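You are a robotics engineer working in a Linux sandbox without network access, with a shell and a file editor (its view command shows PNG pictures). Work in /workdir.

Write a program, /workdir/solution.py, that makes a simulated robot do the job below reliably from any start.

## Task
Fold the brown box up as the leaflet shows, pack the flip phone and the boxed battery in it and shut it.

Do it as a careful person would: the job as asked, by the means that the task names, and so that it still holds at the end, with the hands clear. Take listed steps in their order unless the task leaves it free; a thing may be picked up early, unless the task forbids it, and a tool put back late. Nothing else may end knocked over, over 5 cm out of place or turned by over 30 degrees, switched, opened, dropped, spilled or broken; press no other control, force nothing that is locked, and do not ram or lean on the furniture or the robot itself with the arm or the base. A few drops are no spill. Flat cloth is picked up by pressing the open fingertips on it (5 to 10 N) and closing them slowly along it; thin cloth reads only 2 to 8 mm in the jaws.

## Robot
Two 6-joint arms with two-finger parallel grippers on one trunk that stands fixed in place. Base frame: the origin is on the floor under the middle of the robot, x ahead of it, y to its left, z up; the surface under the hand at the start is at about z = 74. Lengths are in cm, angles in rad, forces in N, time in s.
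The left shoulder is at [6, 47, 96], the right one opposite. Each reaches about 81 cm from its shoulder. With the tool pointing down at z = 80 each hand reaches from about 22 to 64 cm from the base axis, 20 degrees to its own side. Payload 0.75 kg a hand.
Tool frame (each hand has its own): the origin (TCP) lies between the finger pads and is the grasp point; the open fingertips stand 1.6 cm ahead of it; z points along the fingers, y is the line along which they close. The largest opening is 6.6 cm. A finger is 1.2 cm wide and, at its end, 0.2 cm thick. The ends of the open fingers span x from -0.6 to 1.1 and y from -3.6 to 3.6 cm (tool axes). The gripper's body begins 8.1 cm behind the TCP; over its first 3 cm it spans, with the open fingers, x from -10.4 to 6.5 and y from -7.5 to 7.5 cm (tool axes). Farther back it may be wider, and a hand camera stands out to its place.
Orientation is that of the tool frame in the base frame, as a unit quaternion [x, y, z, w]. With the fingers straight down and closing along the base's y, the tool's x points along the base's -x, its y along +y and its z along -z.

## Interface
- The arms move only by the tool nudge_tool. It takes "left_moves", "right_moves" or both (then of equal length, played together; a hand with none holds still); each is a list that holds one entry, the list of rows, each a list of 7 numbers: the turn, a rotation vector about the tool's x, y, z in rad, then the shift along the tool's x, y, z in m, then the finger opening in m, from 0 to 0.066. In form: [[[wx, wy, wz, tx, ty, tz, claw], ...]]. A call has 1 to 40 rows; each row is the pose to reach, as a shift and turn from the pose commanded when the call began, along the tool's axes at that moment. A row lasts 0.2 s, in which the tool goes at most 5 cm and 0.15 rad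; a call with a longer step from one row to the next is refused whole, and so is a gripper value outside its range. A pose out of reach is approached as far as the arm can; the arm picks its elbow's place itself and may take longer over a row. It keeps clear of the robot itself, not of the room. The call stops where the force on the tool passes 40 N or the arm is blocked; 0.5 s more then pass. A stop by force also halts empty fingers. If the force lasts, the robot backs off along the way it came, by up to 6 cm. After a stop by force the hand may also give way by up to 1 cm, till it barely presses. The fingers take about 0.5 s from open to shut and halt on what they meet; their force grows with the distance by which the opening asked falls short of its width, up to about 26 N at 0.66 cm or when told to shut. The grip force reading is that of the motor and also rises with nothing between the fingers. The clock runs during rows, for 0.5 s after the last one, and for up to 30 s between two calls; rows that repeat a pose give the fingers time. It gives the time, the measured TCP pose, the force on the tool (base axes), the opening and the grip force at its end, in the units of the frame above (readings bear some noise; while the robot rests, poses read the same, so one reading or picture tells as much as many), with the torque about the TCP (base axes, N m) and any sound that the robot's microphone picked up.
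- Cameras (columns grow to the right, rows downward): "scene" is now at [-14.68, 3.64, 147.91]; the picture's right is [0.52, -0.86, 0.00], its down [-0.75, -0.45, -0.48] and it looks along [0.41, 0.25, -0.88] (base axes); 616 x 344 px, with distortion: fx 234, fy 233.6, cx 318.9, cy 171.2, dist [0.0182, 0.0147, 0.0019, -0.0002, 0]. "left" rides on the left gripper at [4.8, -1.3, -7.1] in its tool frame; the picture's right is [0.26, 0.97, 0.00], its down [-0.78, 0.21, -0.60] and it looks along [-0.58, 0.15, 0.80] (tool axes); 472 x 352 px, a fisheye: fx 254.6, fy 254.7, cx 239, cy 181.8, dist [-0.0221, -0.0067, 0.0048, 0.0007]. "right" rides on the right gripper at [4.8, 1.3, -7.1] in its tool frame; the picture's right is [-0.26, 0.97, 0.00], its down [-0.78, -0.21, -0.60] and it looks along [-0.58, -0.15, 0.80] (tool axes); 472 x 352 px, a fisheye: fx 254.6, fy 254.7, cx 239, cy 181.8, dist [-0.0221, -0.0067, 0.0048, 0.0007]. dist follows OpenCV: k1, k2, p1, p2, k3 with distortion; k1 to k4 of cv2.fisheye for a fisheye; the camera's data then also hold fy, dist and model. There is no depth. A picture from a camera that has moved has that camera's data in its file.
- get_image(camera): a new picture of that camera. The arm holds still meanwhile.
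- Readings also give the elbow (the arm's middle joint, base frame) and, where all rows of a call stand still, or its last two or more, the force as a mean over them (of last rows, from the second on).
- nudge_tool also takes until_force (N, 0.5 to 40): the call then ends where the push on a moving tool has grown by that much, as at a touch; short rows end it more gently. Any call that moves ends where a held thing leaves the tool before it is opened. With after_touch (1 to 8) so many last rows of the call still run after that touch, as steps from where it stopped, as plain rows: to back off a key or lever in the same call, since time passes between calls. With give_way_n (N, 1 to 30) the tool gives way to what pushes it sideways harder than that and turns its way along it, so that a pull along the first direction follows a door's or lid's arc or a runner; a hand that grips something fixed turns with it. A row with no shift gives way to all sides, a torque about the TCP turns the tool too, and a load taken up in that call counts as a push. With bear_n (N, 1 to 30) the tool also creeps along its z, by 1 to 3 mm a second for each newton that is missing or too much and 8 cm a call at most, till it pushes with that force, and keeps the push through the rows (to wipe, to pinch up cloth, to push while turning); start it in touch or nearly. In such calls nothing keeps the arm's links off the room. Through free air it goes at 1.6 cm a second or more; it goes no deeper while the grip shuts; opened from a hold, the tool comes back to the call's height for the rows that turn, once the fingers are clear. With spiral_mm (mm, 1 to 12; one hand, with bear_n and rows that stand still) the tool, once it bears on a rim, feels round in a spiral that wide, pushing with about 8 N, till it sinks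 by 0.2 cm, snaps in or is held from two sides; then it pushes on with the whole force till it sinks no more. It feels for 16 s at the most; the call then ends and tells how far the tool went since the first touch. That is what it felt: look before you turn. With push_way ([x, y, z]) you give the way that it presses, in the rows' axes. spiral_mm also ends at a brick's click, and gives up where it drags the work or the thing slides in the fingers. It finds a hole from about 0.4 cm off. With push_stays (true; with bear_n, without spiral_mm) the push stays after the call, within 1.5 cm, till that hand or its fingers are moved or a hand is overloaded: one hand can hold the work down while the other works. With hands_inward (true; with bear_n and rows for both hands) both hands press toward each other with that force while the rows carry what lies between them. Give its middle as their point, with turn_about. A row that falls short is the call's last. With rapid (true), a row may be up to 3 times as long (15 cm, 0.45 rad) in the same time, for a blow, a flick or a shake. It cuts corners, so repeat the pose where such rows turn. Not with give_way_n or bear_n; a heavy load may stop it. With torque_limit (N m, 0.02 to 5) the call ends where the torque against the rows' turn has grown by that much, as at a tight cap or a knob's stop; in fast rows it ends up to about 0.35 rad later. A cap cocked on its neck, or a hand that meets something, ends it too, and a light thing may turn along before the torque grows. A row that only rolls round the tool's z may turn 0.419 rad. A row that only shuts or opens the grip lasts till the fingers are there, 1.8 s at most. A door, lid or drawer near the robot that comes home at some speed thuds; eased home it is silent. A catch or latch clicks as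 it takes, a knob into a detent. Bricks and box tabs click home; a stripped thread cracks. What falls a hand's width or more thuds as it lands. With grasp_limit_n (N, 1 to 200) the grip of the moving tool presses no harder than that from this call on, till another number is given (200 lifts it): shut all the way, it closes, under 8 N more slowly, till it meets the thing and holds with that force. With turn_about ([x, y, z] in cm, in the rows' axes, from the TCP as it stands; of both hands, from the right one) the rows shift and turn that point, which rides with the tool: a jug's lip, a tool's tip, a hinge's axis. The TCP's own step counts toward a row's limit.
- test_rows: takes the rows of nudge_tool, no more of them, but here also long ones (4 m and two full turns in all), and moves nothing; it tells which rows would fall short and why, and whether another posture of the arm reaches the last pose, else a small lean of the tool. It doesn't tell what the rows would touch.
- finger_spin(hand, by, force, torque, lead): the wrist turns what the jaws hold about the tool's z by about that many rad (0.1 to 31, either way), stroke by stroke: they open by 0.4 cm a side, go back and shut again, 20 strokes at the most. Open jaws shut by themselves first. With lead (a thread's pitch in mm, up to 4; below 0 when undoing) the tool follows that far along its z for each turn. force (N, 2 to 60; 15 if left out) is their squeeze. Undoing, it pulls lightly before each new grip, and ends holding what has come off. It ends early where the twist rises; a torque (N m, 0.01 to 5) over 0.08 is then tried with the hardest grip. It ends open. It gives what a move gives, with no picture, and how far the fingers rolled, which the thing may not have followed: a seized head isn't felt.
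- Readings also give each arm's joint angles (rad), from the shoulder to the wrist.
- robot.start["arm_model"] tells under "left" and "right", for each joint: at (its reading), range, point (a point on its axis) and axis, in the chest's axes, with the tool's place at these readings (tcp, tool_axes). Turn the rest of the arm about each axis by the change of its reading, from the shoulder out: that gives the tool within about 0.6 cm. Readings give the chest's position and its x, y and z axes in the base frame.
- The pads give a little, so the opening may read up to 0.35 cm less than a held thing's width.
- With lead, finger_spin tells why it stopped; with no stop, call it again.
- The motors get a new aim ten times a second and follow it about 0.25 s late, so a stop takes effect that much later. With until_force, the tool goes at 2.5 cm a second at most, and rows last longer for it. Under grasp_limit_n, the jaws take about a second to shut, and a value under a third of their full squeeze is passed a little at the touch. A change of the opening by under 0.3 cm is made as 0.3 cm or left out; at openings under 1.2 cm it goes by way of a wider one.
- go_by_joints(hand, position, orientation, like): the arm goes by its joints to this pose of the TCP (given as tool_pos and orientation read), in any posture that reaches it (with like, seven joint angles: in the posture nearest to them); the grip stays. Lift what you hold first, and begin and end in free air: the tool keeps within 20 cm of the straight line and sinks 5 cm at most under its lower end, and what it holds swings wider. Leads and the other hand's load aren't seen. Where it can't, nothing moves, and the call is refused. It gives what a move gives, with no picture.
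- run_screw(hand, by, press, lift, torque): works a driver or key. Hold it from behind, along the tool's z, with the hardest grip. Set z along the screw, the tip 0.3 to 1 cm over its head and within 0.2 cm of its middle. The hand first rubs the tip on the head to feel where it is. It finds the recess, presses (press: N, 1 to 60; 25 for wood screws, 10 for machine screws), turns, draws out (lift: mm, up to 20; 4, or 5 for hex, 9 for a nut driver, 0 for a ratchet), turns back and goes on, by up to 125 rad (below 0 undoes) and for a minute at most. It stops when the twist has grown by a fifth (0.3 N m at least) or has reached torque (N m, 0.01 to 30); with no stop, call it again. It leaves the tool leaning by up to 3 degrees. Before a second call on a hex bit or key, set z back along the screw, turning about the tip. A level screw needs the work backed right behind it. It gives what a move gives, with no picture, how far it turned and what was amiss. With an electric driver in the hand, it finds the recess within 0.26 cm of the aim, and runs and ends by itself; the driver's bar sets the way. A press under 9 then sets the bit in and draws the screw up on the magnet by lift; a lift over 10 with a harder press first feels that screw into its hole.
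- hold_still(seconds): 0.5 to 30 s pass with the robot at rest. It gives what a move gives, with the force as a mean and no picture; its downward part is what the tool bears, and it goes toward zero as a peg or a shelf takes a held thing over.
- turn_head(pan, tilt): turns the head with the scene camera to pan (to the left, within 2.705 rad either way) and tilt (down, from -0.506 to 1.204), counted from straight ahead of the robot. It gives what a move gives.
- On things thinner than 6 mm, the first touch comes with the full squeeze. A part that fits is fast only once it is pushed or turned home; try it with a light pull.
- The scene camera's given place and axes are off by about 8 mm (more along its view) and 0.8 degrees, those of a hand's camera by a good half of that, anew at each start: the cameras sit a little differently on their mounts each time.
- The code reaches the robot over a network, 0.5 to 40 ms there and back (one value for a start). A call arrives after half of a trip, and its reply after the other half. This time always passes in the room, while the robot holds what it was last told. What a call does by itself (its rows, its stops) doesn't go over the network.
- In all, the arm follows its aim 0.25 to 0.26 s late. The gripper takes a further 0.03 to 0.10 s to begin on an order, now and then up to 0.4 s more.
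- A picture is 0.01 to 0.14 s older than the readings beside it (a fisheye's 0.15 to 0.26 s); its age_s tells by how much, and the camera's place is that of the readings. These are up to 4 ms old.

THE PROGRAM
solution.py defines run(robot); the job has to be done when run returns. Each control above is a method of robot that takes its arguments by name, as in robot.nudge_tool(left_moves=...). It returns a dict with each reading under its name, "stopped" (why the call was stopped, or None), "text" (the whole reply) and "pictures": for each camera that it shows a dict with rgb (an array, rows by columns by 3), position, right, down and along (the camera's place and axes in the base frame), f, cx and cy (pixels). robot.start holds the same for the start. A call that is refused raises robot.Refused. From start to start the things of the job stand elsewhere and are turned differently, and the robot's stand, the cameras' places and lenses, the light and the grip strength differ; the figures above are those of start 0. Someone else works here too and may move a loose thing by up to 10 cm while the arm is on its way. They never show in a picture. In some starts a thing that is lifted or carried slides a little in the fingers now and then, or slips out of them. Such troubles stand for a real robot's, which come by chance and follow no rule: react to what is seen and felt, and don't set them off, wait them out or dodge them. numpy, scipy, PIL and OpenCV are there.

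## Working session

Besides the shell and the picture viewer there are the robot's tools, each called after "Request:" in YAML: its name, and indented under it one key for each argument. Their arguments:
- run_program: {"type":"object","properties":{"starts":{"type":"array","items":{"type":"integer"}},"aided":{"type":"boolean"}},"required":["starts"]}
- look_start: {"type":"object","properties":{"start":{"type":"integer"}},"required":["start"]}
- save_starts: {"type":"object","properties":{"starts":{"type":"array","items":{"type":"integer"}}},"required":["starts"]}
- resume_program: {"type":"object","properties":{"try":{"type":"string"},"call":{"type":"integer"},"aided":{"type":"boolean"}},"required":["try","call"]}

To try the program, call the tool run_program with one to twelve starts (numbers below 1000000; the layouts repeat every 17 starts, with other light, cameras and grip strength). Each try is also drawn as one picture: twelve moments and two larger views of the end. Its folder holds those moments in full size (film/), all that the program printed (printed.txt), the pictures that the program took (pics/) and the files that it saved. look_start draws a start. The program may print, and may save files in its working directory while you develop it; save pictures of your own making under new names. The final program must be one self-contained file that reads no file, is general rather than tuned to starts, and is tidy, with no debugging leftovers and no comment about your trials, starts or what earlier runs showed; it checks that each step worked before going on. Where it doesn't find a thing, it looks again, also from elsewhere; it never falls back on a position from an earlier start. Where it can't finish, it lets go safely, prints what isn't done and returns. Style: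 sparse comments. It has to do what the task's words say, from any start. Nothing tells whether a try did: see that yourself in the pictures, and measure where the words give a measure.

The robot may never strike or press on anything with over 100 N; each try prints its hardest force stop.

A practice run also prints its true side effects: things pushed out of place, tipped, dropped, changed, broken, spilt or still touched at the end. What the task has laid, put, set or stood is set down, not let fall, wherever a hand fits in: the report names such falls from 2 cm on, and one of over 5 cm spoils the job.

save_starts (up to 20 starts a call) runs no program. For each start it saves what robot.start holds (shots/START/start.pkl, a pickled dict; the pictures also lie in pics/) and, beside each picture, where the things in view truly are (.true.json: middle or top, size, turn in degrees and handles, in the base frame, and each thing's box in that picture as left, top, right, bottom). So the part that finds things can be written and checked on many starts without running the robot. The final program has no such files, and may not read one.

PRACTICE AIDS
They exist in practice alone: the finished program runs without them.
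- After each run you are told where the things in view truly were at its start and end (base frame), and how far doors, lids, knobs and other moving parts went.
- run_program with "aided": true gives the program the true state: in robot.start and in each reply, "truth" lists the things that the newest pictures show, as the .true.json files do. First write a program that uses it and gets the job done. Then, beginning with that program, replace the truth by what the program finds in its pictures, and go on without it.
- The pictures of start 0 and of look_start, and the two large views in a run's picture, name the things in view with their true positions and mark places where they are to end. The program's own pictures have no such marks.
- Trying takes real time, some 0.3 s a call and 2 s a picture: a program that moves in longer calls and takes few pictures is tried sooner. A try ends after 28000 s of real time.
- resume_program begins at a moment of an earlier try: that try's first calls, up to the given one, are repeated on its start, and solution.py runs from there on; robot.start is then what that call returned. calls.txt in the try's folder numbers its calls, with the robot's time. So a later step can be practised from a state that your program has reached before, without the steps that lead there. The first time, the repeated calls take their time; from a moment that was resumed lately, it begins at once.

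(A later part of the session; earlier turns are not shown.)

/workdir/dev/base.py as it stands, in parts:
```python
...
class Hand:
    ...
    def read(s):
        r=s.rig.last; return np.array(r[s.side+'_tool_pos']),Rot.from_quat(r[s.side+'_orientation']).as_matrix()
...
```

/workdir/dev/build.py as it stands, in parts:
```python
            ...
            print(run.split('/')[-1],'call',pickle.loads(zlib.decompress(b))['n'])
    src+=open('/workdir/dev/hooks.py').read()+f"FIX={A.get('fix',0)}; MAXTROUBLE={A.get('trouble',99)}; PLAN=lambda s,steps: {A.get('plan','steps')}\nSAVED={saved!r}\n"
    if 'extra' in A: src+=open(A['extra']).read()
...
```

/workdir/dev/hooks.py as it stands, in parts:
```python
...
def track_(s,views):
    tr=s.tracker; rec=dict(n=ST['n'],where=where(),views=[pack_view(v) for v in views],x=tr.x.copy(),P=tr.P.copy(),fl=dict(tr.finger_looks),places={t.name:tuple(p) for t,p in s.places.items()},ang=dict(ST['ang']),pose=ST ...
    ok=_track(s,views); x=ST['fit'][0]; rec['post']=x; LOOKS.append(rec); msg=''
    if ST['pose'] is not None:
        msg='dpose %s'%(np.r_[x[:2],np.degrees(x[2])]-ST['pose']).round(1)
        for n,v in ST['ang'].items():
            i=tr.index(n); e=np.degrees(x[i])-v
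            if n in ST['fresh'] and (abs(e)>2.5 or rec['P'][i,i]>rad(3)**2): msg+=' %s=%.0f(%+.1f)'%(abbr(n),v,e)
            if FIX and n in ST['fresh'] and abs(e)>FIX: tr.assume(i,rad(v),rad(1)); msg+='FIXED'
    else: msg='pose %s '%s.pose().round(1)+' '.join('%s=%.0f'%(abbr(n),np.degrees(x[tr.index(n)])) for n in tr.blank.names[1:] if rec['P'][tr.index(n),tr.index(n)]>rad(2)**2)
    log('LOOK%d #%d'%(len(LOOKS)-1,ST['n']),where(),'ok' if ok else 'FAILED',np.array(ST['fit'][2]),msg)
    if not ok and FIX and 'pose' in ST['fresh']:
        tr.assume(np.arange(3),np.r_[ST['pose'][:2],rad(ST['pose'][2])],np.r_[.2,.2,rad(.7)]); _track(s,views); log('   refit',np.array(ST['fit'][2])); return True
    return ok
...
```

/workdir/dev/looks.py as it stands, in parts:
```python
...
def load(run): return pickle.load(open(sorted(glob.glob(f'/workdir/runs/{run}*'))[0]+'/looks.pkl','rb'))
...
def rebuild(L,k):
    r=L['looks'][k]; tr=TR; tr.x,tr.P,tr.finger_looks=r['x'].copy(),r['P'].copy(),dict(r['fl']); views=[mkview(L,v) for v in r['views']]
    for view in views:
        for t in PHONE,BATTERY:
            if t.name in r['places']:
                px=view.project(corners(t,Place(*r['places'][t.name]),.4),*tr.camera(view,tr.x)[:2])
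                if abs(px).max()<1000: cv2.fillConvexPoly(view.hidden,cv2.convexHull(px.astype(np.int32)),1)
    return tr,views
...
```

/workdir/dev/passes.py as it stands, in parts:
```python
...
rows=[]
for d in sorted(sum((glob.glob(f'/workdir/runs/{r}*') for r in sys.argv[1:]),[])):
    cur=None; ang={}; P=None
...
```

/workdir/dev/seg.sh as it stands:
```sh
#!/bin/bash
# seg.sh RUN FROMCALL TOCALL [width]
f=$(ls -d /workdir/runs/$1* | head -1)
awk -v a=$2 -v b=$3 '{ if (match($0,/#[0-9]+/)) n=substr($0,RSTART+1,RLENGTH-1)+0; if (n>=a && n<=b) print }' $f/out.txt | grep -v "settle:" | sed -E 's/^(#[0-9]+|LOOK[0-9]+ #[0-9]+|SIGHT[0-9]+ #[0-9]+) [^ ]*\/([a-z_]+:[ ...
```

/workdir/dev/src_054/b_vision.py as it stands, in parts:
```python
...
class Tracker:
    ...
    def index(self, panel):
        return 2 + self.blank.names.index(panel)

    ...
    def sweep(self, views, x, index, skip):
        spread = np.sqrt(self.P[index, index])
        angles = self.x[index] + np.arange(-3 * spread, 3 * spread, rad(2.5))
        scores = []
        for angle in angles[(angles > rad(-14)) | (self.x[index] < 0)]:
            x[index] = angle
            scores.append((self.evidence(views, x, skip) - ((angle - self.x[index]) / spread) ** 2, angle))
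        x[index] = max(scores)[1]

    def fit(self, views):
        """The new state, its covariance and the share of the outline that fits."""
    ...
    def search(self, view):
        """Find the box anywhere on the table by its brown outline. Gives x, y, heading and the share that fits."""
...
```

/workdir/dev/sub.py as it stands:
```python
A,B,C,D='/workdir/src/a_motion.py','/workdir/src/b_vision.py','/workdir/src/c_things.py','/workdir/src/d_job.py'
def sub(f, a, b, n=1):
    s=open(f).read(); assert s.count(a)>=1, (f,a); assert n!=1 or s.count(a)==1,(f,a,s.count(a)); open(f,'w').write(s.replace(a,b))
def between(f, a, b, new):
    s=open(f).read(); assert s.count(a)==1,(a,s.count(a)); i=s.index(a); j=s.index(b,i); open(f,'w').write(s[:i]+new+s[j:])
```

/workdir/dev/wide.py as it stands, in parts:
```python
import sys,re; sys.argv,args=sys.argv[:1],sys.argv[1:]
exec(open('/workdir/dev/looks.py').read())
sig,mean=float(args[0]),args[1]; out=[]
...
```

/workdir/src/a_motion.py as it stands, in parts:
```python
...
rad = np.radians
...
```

```bash
cd /workdir && grep -E "^LOOK(2[5-9]|3[0-6]) " runs/054_start24/out.txt | cut -c1-170; python3 dev/looks.py 054_start24 34 fit
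```

```text
LOOK25 #182 240/move_box:1134/carry_box:1110/approach:1029 ok [0.97 0.98] dpose [ 0.2 -0.1  0.2]
LOOK26 #192 es:1250/fold:1240/move_box:1134/carry_box:1123 ok [0.97 0.96] dpose [ 0.2  0.  -0.5]
LOOK27 #195 d_sides:1250/fold:1243/bend:1192/approach:1029 ok [0.99 0.8 ] dpose [ 0.3 -0.  -0.4]
LOOK28 #205 fold_sides:1250/fold:1243/bend:1230 ok [0.99 0.82] dpose [ 0.3 -0.   0.2] rs=30(+0.1)
LOOK29 #215 fold_sides:1250/fold:1243/bend:1230 ok [0.98 0.84] dpose [ 0.3  0.  -0.6] rs=36(-0.3)
LOOK30 #218 240/move_box:1134/carry_box:1110/approach:1029 ok [0.98 0.99] dpose [ 0.3  0.  -0.6]
LOOK31 #226 es:1250/fold:1240/move_box:1134/carry_box:1123 ok [0.95 0.97] dpose [0.3 0.  0.1]
LOOK32 #229 d_sides:1250/fold:1243/bend:1192/approach:1029 ok [0.99 0.81] dpose [0.3 0.  0. ]
LOOK33 #238 fold_sides:1250/fold:1243/bend:1230 ok [0.98 0.83] dpose [ 0.3  0.  -0. ] rfe=-1(-1.9) rs=85(+0.7) rbe=-1(-2.0)
LOOK34 #248 fold_sides:1250/fold:1243/bend:1230 ok [0.97 0.82] dpose [ 0.3  0.  -0.5] rfe=-0(-17.1) rs=85(+60.5) rbe=-1(-11.1)
LOOK35 #251 327/move_box:1134/carry_box:1110/approach:1029 ok [0.98 0.98] dpose [ 0.3  0.  -0.4] rs=85(+58.3) rbe=-1(-10.8)
LOOK36 #260 fold_ears:1327/move_box:1134/carry_box:1123 ok [0.81 0.99] dpose [ 0.3 -0.1 -0.1] rfe=-0(-21.1) rs=85(+56.4)
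```

View /tmp/a.png

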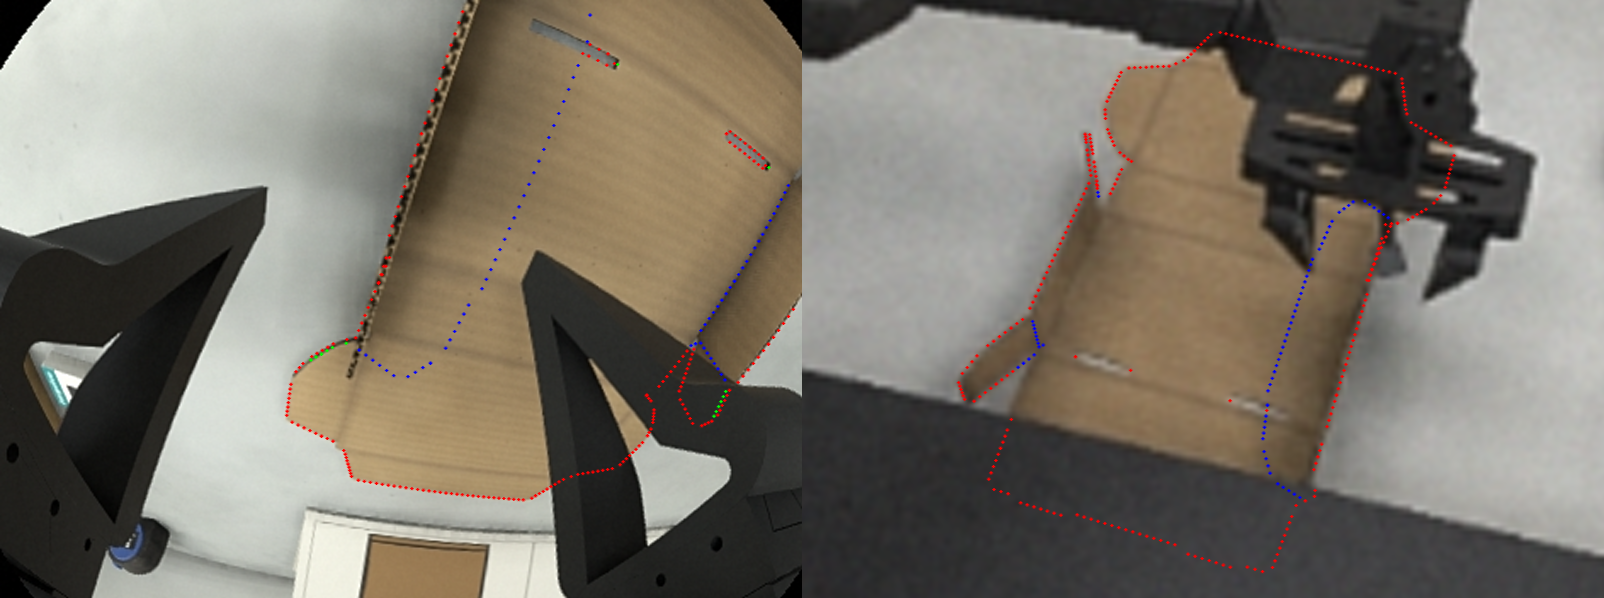

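```bash
cd /workdir && python3 - <<'EOF'
exec(open('/workdir/dev/sub.py').read())
sub(B,"for angle in angles[(angles > rad(-14)) | (self.x[index] < 0)]:","for angle in angles[((angles > rad(-14)) | (self.x[index] < 0)) & (angles < rad(110))]:")
sub('/workdir/dev/hooks.py',"rec['post']=x;","rec['post']=x.copy();")
EOF
cat > dev/refit.py <<'EOF'
# refit recorded looks with the current vision: refit.py REGEX RUN...
import sys,re; sys.argv,args=sys.argv[:1],sys.argv[1:]
exec(open('/workdir/dev/looks.py').read())
out=[]
for d in sorted(sum((glob.glob(f'/workdir/runs/{r}*') for r in args[1:]),[])):
    L=load(d.split('/')[-1])
    for k,r in enumerate(L['looks']):
        if not re.search(args[0],r['where']): continue
        tr,views=rebuild(L,k); loose=[n for n in r['fresh'] if n in r['ang'] and r['P'][tr.index(n),tr.index(n)]>rad(3)**2]
        if not loose: continue
        x,P,sh=tr.fit(views); E={n:np.degrees(x[tr.index(n)])-r['ang'][n] for n in loose}; out+=list(E.values())
        bad={n:'%.0f%+.1f'%(r['ang'][n],e) for n,e in E.items() if abs(e)>(8 if r['ang'][n]<30 else 3.5)}
        if bad: print(d[-11:],k,bad,np.array(sh),flush=True)
print(len(out),'rms',np.sqrt(np.mean(np.clip(out,-10,10)**2)))
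EOF
(python3 dev/refit.py '(bend|recover):\d+$' 054_start23 054_start24 054_start25 054_start26 > /tmp/w1.txt &  python3 dev/refit.py '(bend|recover):\d+$' 054_start27 054_start29 054_start3 > /tmp/w2.txt; wait); cat /tmp/w1.txt /tmp/w2.txt; python3 dev/passes.py 054
```

```text
054_start24 18 {'left front ear': '-1-10.8'} [0.99 0.93]
054_start24 34 {'right side': '85+4.6', 'right front ear': '-0-8.6'} [0.98 0.83]
054_start25 17 {'left back ear': '0-8.9'} [0.99 1.   0.97]
054_start25 58 {'inner wall': '4+8.3'} [0.98 0.99]
054_start25 69 {'right lid wing': '8+8.7'} [0.96 0.99]
054_start26 55 {'inner wall': '2+10.2'} [0.97 0.98]
054_start26 118 {'lid flap': '78+8.7'} [0.   0.21 0.41]
054_start26 122 {'lid flap': '78+7.3', 'lid': '50+24.4'} [0.   0.28 0.15]
054_start26 124 {'lid flap': '78+6.5', 'lid': '50+21.1'} [0.   0.3  0.21]
127 rms 3.467940596093908
054_start27 19 {'left side': '47-3.7', 'left front ear': '-0-10.6'} [0.99 1.   0.98]
054_start27 35 {'right front ear': '-1-10.2'} [0.96 0.93]
054_start30 21 {'left front ear': '-24+10.0'} [0.98 0.9 ]
054_start30 35 {'right front ear': '0-11.3'} [0.92 0.89]
054_start30 69 {'right lid wing': '4+18.9'} [0.94 0.98]
054_start31 53 {'inner wall': '2+8.7'} [0.94 0.99]
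054_start31 65 {'right lid wing': '7+9.8'} [0.94 0.98]
125 rms 3.4088409414879584
ls 12>51>27 F21; 12>66>32 F23; 12>66>32 F26; 14>69>34 F27; 16>67>33 F26; 18>67>33 F27; 18>61>29 F20; 18>61>29 F23; 27>90>47 F19F; 29>81>60 F39F; 29>125>71 F26; 32>140>84 F26; 32>142>86 F27; 33>141>85 F27; 33>136>80 F26; 34>142>85 F27; 47>142>86 F27; 60>144>88 F25; 71>144>91 F27; 80>144>92 F26; 84>145>92 F24; 85>147>91 F25; 85>145>91 F26; 86>150>92 F25
rs 15>52>24 F16; 17>62>31 F19; 17>56>27 F15; 18>61>30 F18; 18>61>29 F24; 18>58>26 F19; 18>59>27 F16; 19>60>28 F19; 24>68>33 F19; 26>69>34 F26; 27>68>34 F23; 27>67>33 F23; 28>69>34 F22; 29>108>56 F21; 30>73>36 F21; 31>133>71 F23; 33>141>85 F23; 33>141>84 F24; 34>139>83 F22; 34>141>84 F26; 34>140>85 F25; 36>141>85 F27; 56>142>86 F23; 71>144>92 F25; 83>143>88 F23; 84>143>88 F24; 84>143>88 F25; 85>143>87 F19; 85>141>85 F16; 85>141>85 F16; 86>145>87 F21
rlW 12>112>57 F24; 18>62>28 F23; 20>65>32 F25; 21>65>30 F23; 21>76>39 F30; 28>108>62 F22; 30>127>66 F22RF; 32>152>90 F25; 38>139>74 F24RF; 39>165>97 F21; 57>164>96 F25; 62>166>98 F28; 63>163>96 F26; 66>163>96 F23; 74>144>79 F22RF; 79>139>79 F24R; 79>141>81 F25RF; 81>137>81 F25R; 81>141>82 F24R; 82>139>82 F23R; 82>139>82 F25R; 82>140>83 F25R; 90>163>97 F27
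llW 19>119>63 F21; 19>119>63 F19; 20>110>58 F21; 21>146>84 F31; 22>111>62 F29; 26>132>84 F26; 34>154>89 F19; 58>166>97 F24; 62>165>97 F24; 63>158>94 F23; 63>164>97 F25; 84>166>99 F24; 84>168>100 F25; 89>161>96 F23
lf 14>78>40 F23; 16>65>32 F20; 16>104>54 F22; 18>69>34 F26; 19>72>36 F29; 20>68>34 F24; 22>114>59 F21; 32>114>66 F25; 34>112>64 F27; 34>117>65 F26; 36>124>70 F23; 40>123>64 F24
```

```bash
cd /workdir && bash dev/seg.sh 054_start31 62 76 170; echo; bash dev/seg.sh 054_start25 101 106 170; echo;  bash dev/seg.sh 054_start27 106 112 170; echo; bash dev/seg.sh 054_start24 236 248 170
```

```text
#62 travel:236 r [11.2 -23.7 11.7] e [0.2 -0.1 -0.2] g6.60 F [-0 1 -6] 
#63 travel:248 r [-8.5 -29.4 19.3] e [0.2 -0.1 0.5] g6.60 F [7 4 0] 
SIGHT5 #64 find:1485 flip phone [31 36.9 74 ] 274 0.59 err [0.2 -0.42 0 ] -8
SIGHT6 #65 find:1485 flip phone [30.9 36.9 74 ] 276 0.59 err [0.07 -0.42 0 ] -6
#66 travel:248 l [-2.6 29 8.5] e [0.1 0 0 ] g6.60 F [2 0 4] 
SIGHT7 #67 sight:1521 flip phone [31 36.7 74 ] 282 0.79 err [0.16 -0.63 0 ] 0
SIGHT8 #69 sight:1521 flip phone [31 36.7 74 ] 282 0.79 err [0.16 -0.63 0 ] 0
#70 take:1550 l [-2.7 29.1 2.8] e [0 0 0] g6.60 F [2 0 3] 
 ! #71 stopped in row 3 (left hand): the force on the tool passed its limit at 62 N (the readings are from after the stop); the commanded pose is now the measured one
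#71 take:1552 l [-2.6 28.8 3.5] e [0 0 0] g6.60 F [-1 -1 6] 
TROUBLE #71 stopped in row 3 (left hand): the force on the tool passed its limit at 62 N (the readings are from after the stop); the commanded pose is now the measured on
#72 withdraw:1786 l [-2.6 28.8 3.5] e [0 0 0] g6.60 F [-1 0 3] 
#73 withdraw:1787 l [-2.6 28.7 3.5] e [-0 -0 0] g6.60 F [-0 1 2] 
#74 withdraw:1788 l [-2.4 28.5 12.9] e [0.2 -0.3 0.4] g6.60 F [-1 1 -5] 
#75 travel:248 l [1.7 31.7 23.2] e [0 -0.2 0.4] g6.60 F [-0 0 -4] 

#102 bend:1200 l [1.3 7.1 0.2] e [-0.2 0.3 -0 ] g6.60 F [-2 1 18] 
#103 bend:1202 l [1.4 7.3 0.1] e [-0.1 0.4 -0.2] g5.52 F [-7 5 20] box[35.6 13.7 35 ]
#104 bend:1220 l [1.5 8 0.7] e [0 0.4 0.4] g3.35 F [-12 17 33] ls=69 box[36.8 12.1 35 ]
 ! #105 stopped in row 2 (left hand): the force on the tool passed its limit at 41 N (the readings are from after the stop); the commanded pose is now the measured one
#105 bend:1223 l [1.8 6.9 3.1] e [0 0 0] g2.11 F [6 -8 12] ls=81 box[37.1 11.7 35 ]
TROUBLE #105 stopped in row 2 (left hand): the force on the tool passed its limit at 41 N (the readings are from after the stop); the commanded pose is now the measured o
#106 withdraw:1786 l [1.8 6.9 3.4] e [-0 0 0.3] g0.34 F [4 -6 -3] ls=120 box[35.9 13.5 36 ] TILT1

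LOOK18 #107 approach:1029 ok [1 0.98] dpose [-0.2 0.7 0.1] ls=27(+3.3)
#108 bend:1198 l [1.5 6.9 3.4] e [0 0 0] g6.61 F [1 -2 4] 
#109 bend:1200 l [1.4 6.9 0.3] e [-0.1 0 -0 ] g6.61 F [1 -4 16] 
#110 bend:1202 l [1.4 7.1 0.3] e [-0.1 0.2 -0 ] g5.69 F [-2 0 19] box[38.5 16.4 -11 ]
 ! #111 stopped in row 13 (left hand): the force on the tool passed its limit at 40 N (the readings are from after the stop); the commanded pose is now the measured one
#111 bend:1220 l [1.8 7.5 3.1] e [0 0 0] g4.03 F [4 -4 -1] ls=90 box[38.4 16 -11 ]
TROUBLE #111 stopped in row 13 (left hand): the force on the tool passed its limit at 40 N (the readings are from after the stop); the commanded pose is now the measured 
#112 withdraw:1786 l [2.1 8.5 3.5] e [0.3 1 0.4] g2.65 F [-4 4 8] ls=63 box[38.5 14.8 -10 ]

#236 bend:1227 l [1.6 -7.2 6 ] e [0.1 0 -0.5] g6.60 F [-0 2 -4] rfe=-1 rs=85 rbe=-1
LOOK33 #238 bend:1230 ok [0.98 0.83] dpose [0.3 0 -0 ] rfe=-1(-1.9) rs=85(+0.7) rbe=-1(-2.0)
MARK move_box.9 238 t=348
#239 bend:1198 l [1.5 -5 4.9] e [-0 -0.1 -0.5] g6.60 F [6 -11 -3] 
#241 bend:1200 l [1.5 -4.6 0.2] e [-0 0.2 -0 ] g6.60 F [2 -2 14] 
#242 bend:1202 l [1.4 -4.7 0.2] e [-0.1 0.2 -0.1] g4.24 F [2 -3 5] rs=93
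#243 bend:1220 l [1.2 -4.4 0.1] e [-0.3 0.6 -0.2] g3.04 F [3 -6 15] rs=125 box[31.2 13.7 -3 ]
#244 bend:1223 l [1.1 -4.6 0.4] e [-0.4 0.3 0.1] g2.08 F [-3 -1 13] rfe=-8 rs=141 rbe=-8
#246 bend:1227 l [1.4 -4.6 6.8] e [-0.1 0.1 0.3] g6.60 F [-0 2 -4] rfe=-0 rs=85 rbe=-1 box[31.5 14.5 -3 ]
LOOK34 #248 bend:1230 ok [0.97 0.82] dpose [0.3 0 -0.5] rfe=-0(-17.1) rs=85(+60.5) rbe=-1(-11.1)
MARK fold_ears.0 248 t=376
MARK move_box.10 248 t=376
```

```bash
cd /workdir && wc -l src/*.py && cat src/a_motion.py
```

```text
  361 src/a_motion.py
  450 src/b_vision.py
   58 src/c_things.py
  955 src/d_job.py
 1824 total
"""Fold the brown mailer box, pack the flip phone and the boxed battery, and shut it.

Lengths are in cm and angles in degrees, except joint angles and rotation vectors.
The box frame has u toward the lid, v to the left of that and z up from the table.
"""
import re
from collections import namedtuple
from contextlib import suppress

import cv2
import numpy as np
from scipy.optimize import minimize
from scipy.spatial.transform import Rotation

TABLE = 74.0
UP = np.array([0.0, 0.0, 1.0])
ZERO = np.zeros(3)
rad = np.radians
norm = np.linalg.norm


class Trouble(Exception):
    """A step went wrong and may be tried again."""


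class Failure(Exception):
    """The job cannot be finished."""


# ---------------------------------------------------------------- geometry

def sin(a):
    return np.sin(rad(a))


def cos(a):
    return np.cos(rad(a))


def wrap(a):
    return (a + 180) % 360 - 180


def unit(v):
    return np.asarray(v, float) / norm(v, axis=-1, keepdims=True)


def heading(a):
    return np.array([cos(a), sin(a), 0.0])


def rot(w):
    a = np.sqrt(w[0] * w[0] + w[1] * w[1] + w[2] * w[2])
    if a < 1e-12:
        return np.eye(3)
    K = np.array([[0, -w[2], w[1]], [w[2], 0, -w[0]], [-w[1], w[0], 0]]) / a
    return np.eye(3) + np.sin(a) * K + (1 - np.cos(a)) * K @ K


def turn(axis, degrees):
    return rot(np.asarray(axis) * rad(degrees))


def rotvec(R):
    if np.trace(R) < 2.9:
        return Rotation.from_matrix(R).as_rotvec()
    return np.array([R[2, 1] - R[1, 2], R[0, 2] - R[2, 0], R[1, 0] - R[0, 1]]) * (9 - np.trace(R)) / 12


def ortho(R):
    u, _, vt = np.linalg.svd(R)
    return u @ vt


def frame(z, y):
    z = unit(z)
    y = unit(y - z * (y @ z))
    return np.column_stack([np.cross(y, z), y, z])


def slanted(way, elevation, roll=0):
    """Tool pointing along a level way and down by the elevation; at roll 0 the jaws are level."""
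    return frame(way * cos(elevation) - UP * sin(elevation), np.cross(UP, way)) @ turn(UP, roll)


# ---------------------------------------------------------------- arms

JOINTS = [0, 1, 3, 4, 5, 6]
STIFFNESS = np.array([43, 265, 227, 10, 37, 10.4]) * 100
FRICTION = rad([0.25, 0.56, 0.52, 0.13, 0.15, 0.25])
OPEN = 6.6
TIP = np.array([0.25, 0.0, 1.6])

Aim = namedtuple('Aim', 'p R gap push tip')


def aim(p=None, R=None, gap=None, push=ZERO, tip=ZERO):
    """The tool point `tip` at p, pushing with a force; what is left out stays as it is."""
    return Aim(None if p is None else p - R @ tip, R, gap, np.asarray(push, float), tip)


def fingertip(side, gap):
    return TIP + [0, side * gap / 2, 0]


def lowest(p, R, gap):
    return min((p + R @ fingertip(side, gap))[2] for side in (-1, 1)) - TABLE


class Chain:
    def __init__(self, start, side):
        model, chest = start['arm_model'][side], np.array(start['chest position'])
        self.at = np.array(model['at'])[JOINTS]
        self.range = np.array(model['range'])[JOINTS]
        self.points = np.array(model['point'])[JOINTS] + chest
        self.axes = unit(np.array(model['axis'])[JOINTS])
        self.tcp = np.array(model['tcp']) + chest
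        self.R = ortho(np.array(model['tool_axes']).T)

    def forward(self, q):
        R, t = np.eye(3), ZERO
        points, axes = np.empty((6, 3)), np.empty((6, 3))
        for i in range(6):
            points[i], axes[i] = R @ self.points[i] + t, R @ self.axes[i]
            step = rot(axes[i] * (q[i] - self.at[i]))
            R, t = step @ R, step @ (t - points[i]) + points[i]
        return R @ self.tcp + t, R @ self.R, points, axes

    def pose(self, q):
        return self.forward(q)[:2]

    def torques(self, q, point, force):
        points, axes = self.forward(q)[2:]
        return np.cross(axes, point - points) @ force

    def inverse(self, p, R, q, rounds=60):
        for _ in range(rounds):
            at, axes_at, points, axes = self.forward(q)
            error = np.r_[p - at, 20 * rotvec(R @ axes_at.T)]
            if norm(error) < 2e-3:
                break
            J = np.vstack([np.cross(axes, at - points).T, 20 * axes.T])
            step = np.linalg.solve(J.T @ J + 0.3 * np.eye(6), J.T @ error)
            q = np.clip(q + step * min(1, 0.3 / abs(step).max()), self.range[:, 0] + 0.03, self.range[:, 1] - 0.03)
        return q, norm(error)

    def posture(self, p, R, near):
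        found = []
        for wrist in near[3:], (0, 1, 0), (0, 1, 2), (0, 1, -2), (1, 0.7, -2), (-1, 0.7, 2):
            q, error = self.inverse(p, R, np.r_[near[:3], wrist])
            if error < 0.02:
                found.append((abs(q - near).sum() + 3 * (abs(q[3]) > 1.9) + 3 * (q[4] < 0), q))
        return min(found, key=lambda f: f[0])[1] if found else None


class Hand:
    """Aims are true poses; the command lies beyond them by sag, friction, backlash and the wanted push."""

    def __init__(self, rig, side):
        self.rig, self.side, self.chain = rig, side, Chain(rig.reading, side)
        self.offset, self.backlash, self.sag, self.way = np.zeros((4, 6))
        self.gap = float(np.clip(self.width(), 0, OPEN))
        self.adrift = True
        self.sync()

    def width(self):
        return self.rig.reading[self.side + '_gripper_width']

    def read_pose(self):
        reading = self.rig.reading
        return (np.array(reading[self.side + '_tool_pos']),
                Rotation.from_quat(reading[self.side + '_orientation']).as_matrix())

    def read_joints(self):
        q = np.array(self.rig.reading[self.side + '_joint angles'])[JOINTS]
        return self.chain.inverse(*self.read_pose(), q, 3)[0]

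    def joints(self):
        return self.read_joints() + self.offset - self.backlash * self.way

    def at(self, tip=ZERO):
        p, R = self.chain.pose(self.joints())
        return p + R @ tip

    def sync(self):
        self.command, self.q = self.read_pose(), self.joints()
        self.p, self.R = self.chain.pose(self.q)
        self.load, self.push, self.tip = np.zeros(6), ZERO, ZERO

    def anchor(self):
        """Rows are relative, so the command is given in full at first and after a call that left it in doubt."""
        p, R = self.command
        self.rig.call('go_by_joints', hand=self.side, position=p.tolist(),
                      orientation=Rotation.from_matrix(R).as_quat().tolist(),
                      like=list(self.rig.reading[self.side + '_joint angles']))
        self.adrift = False

    def reach(self, a, near):
        """Joint angles for an aim; where the arm is too short, the tool leans toward the shoulder."""
        point = a.p + a.R @ a.tip
        axis = unit(np.cross(self.chain.points[1] - point, a.R[:, 2]))
        for lean in range(0, 13, 2):
            leaning = aim(point, turn(axis, lean) @ a.R, a.gap, a.push, a.tip)
            q, error = self.chain.inverse(leaning.p, leaning.R, near)
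            if error < 0.1:
                return leaning, q
        raise Trouble(f'the {self.side} hand cannot reach {point.round()}')

    def calibrate(self, offset, backlash):
        self.q = self.q + offset - self.offset - (backlash - self.backlash) * self.way
        self.offset, self.backlash = offset, backlash
        self.p, self.R = self.chain.pose(self.q)

    def path(self, aims, **options):
        self.rig.drive({self: aims}, **options)

    def shift(self, *steps, **options):
        self.path([aim(self.p + step, self.R) for step in steps], touch=True, **options)

    def settle(self):
        for _ in range(2):
            if norm(self.at() - self.p) < 0.15:
                break
            error = self.q - self.joints()
            large = abs(error) > rad(0.1)
            self.sag = self.sag + np.where(large & (error * self.way > 0), 0.6 * error, 0)
            self.way = np.where(large, np.sign(error), self.way)
            self.path([aim()])

    def travel(self, goal, height=6.5, **options):
        """Go through free air with the fingertips at least so high over the table."""
        if not self.adrift and norm(self.p - goal.p) < 4 and norm(rotvec(self.R @ goal.R.T)) < 0.4:
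            return self.path([goal], hold=1, **options)
        rise = height - lowest(self.p, self.R, self.gap)
        if rise > 0.3:
            self.shift(UP * rise, **options)
        if self.adrift:
            with suppress(Trouble):
                self.anchor()
        above = max(0, height - lowest(goal.p, goal.R, goal.gap))
        end = self.chain.posture(goal.p + UP * above, goal.R, self.q)
        if end is None:
            raise Trouble(f'the {self.side} hand cannot reach {goal.p.round()}')
        aims = []
        for q in np.linspace(self.q, end, int(abs(end - self.q).max() / 0.1) + 2)[1:]:
            p, R = self.chain.pose(q)
            aims.append(aim(p + UP * max(0, height - lowest(p, R, goal.gap)), R, goal.gap))
        self.path(aims, step=4.0, swing=0.135, hold=1, **options)
        if above:
            self.path([goal], hold=1, **options)


class Rig:
    def __init__(self, robot):
        self.robot, self.reading, self.clicks = robot, robot.start, 0
        self.left, self.right = Hand(self, 'left'), Hand(self, 'right')

    def call(self, name, **arguments):
        try:
            self.reading = getattr(self.robot, name)(**arguments)
        except self.robot.Refused as refusal:
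            raise Trouble(f'{name} was refused: {refusal}')
        self.clicks += sum(line.count('click') for line in re.findall(r'heard:.*', self.reading['text']))

    def wait(self, seconds):
        self.call('hold_still', seconds=seconds)

    @staticmethod
    def interpolate(paths, step, swing):
        now = {hand: Aim(hand.p, hand.R, hand.gap, hand.push, hand.tip) for hand in paths}
        for k in range(max(map(len, paths.values()))):
            goal = {hand: Aim(*(old if new is None else new for new, old in zip(aims[min(k, len(aims) - 1)], now[hand])))
                    for hand, aims in paths.items()}
            count = max(1, *(int(np.ceil(max(norm(goal[h].p - a.p) / step, norm(rotvec(a.R.T @ goal[h].R)) / swing,
                                             norm(goal[h].push - a.push) / 8 - 1) - 1e-6)) for h, a in now.items()))
            for f in np.arange(1, count + 1) / count:
                row = {}
                for hand, a in now.items():
                    b = goal[hand]
                    R, tip = a.R @ rot(rotvec(a.R.T @ b.R) * f), a.tip + (b.tip - a.tip) * f
                    point = (a.p + a.R @ a.tip) * (1 - f) + (b.p + b.R @ b.tip) * f
                    gap = a.gap + (b.gap - a.gap) * f
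                    # narrow openings are asked for at once, as each change there goes by way of a wider one
                    gap = gap if gap > 1.3 else min(b.gap, 1.3)
                    row[hand] = Aim(point - R @ tip, R, gap, a.push + (b.push - a.push) * f, tip)
                yield row
            now = goal

    def plan(self, paths, step, swing):
        state = {hand: (hand.command, hand.q, hand.load, hand.way) for hand in paths}
        rows = []
        for aims in self.interpolate(paths, step, swing):
            before, count = dict(state), 1
            for hand in paths:
                last, q0, load0, way = state[hand]
                a, q = hand.reach(aims[hand], q0)
                aims[hand] = a
                load = hand.chain.torques(q, a.p + a.R @ a.tip, a.push) / STIFFNESS
                way = np.clip(way + (q + load - q0 - load0) / rad(0.12), -1, 1)
                p, R = hand.chain.pose(q - hand.offset + hand.sag + (FRICTION + hand.backlash) * way + load)
                state[hand] = (p, R), q, load, way
                count = max(count, int(norm(p - last[0]) / 4.9) + 1, int(norm(rotvec(last[1].T @ R)) / 0.147) + 1)
            for f in np.arange(1, count + 1) / count:
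                rows.append({h: (self.between(before[h][0], state[h][0], f), aims[h], state[h][1:]) for h in aims})
        return rows

    @staticmethod
    def between(a, b, f):
        return a[0] + (b[0] - a[0]) * f, a[1] @ rot(rotvec(a[1].T @ b[1]) * f)

    def send(self, rows, options):
        moves = {}
        for hand in rows[0]:
            p0, R0 = hand.command
            moves[hand.side + '_moves'] = [[
                np.r_[rotvec(R0.T @ R), R0.T @ (p - p0) / 100, np.clip(a.gap, 0, OPEN) / 100].tolist()
                for (p, R), a, _ in (row[hand] for row in rows)]]
        self.call('nudge_tool', **moves, **options)
        for hand, (command, a, state) in rows[-1].items():
            hand.command = command
            hand.p, hand.R, hand.gap, hand.push, hand.tip = a
            hand.q, hand.load, hand.way = state

    def resumed(self, rows):
        """Rows that go on after a stop, which has reset the commands of both hands to where they are."""
        still = {h: (h.command, Aim(h.p, h.R, h.gap, h.push, h.tip), (h.q, h.load, h.way))
                 for h in (self.left, self.right)}
        rows = [{**still, **row} for row in rows]
        for hand in still:
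            hand.command = hand.read_pose()
        return [{h: (self.between(h.command, r[0], 0.5), *r[1:]) for h, r in rows[0].items()}] + rows

    def drive(self, paths, step=3.0, swing=0.12, hold=0, touch=False, carry=False, **options):
        """Play the aims of one or both hands. Free moves also learn how far the joints sag."""
        before = {hand: hand.joints() for hand in paths}
        rows = self.plan(paths, step, swing)
        rows += [rows[-1]] * hold
        while rows:
            part, rows = rows[:40], rows[40:]
            self.send(part, options)
            why, text = self.reading['stopped'], self.reading['text']
            if why and 'held thing left' in why and not carry:
                # a pinched flap that slides in the jaws is no reason to stop
                row = re.search(r'row (\d+)', text)
                rows = self.resumed(part[max(int(row[1]) - 2, 0) if row else -1:] + rows)
            elif why:
                for hand in self.left, self.right:
                    hand.sync()
                raise Trouble(why)
            for cm, angle in re.findall(r'short by ([\d.]+) cm and ([\d.]+) rad', text):
                for hand in paths:
                    hand.adrift = True
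                if float(cm) > 1.3 or float(angle) > 0.15:
                    raise Trouble('a pose was out of reach')
        for hand in paths:
            if not touch and not hand.push.any():
                q = hand.joints()
                moved = ((q - before[hand]) * hand.way > rad(0.2)) & (abs(hand.way) > 0.9)
                hand.sag = np.clip(hand.sag + np.where(moved, 0.5 * (hand.q - q), 0), -0.06, 0.06)
```

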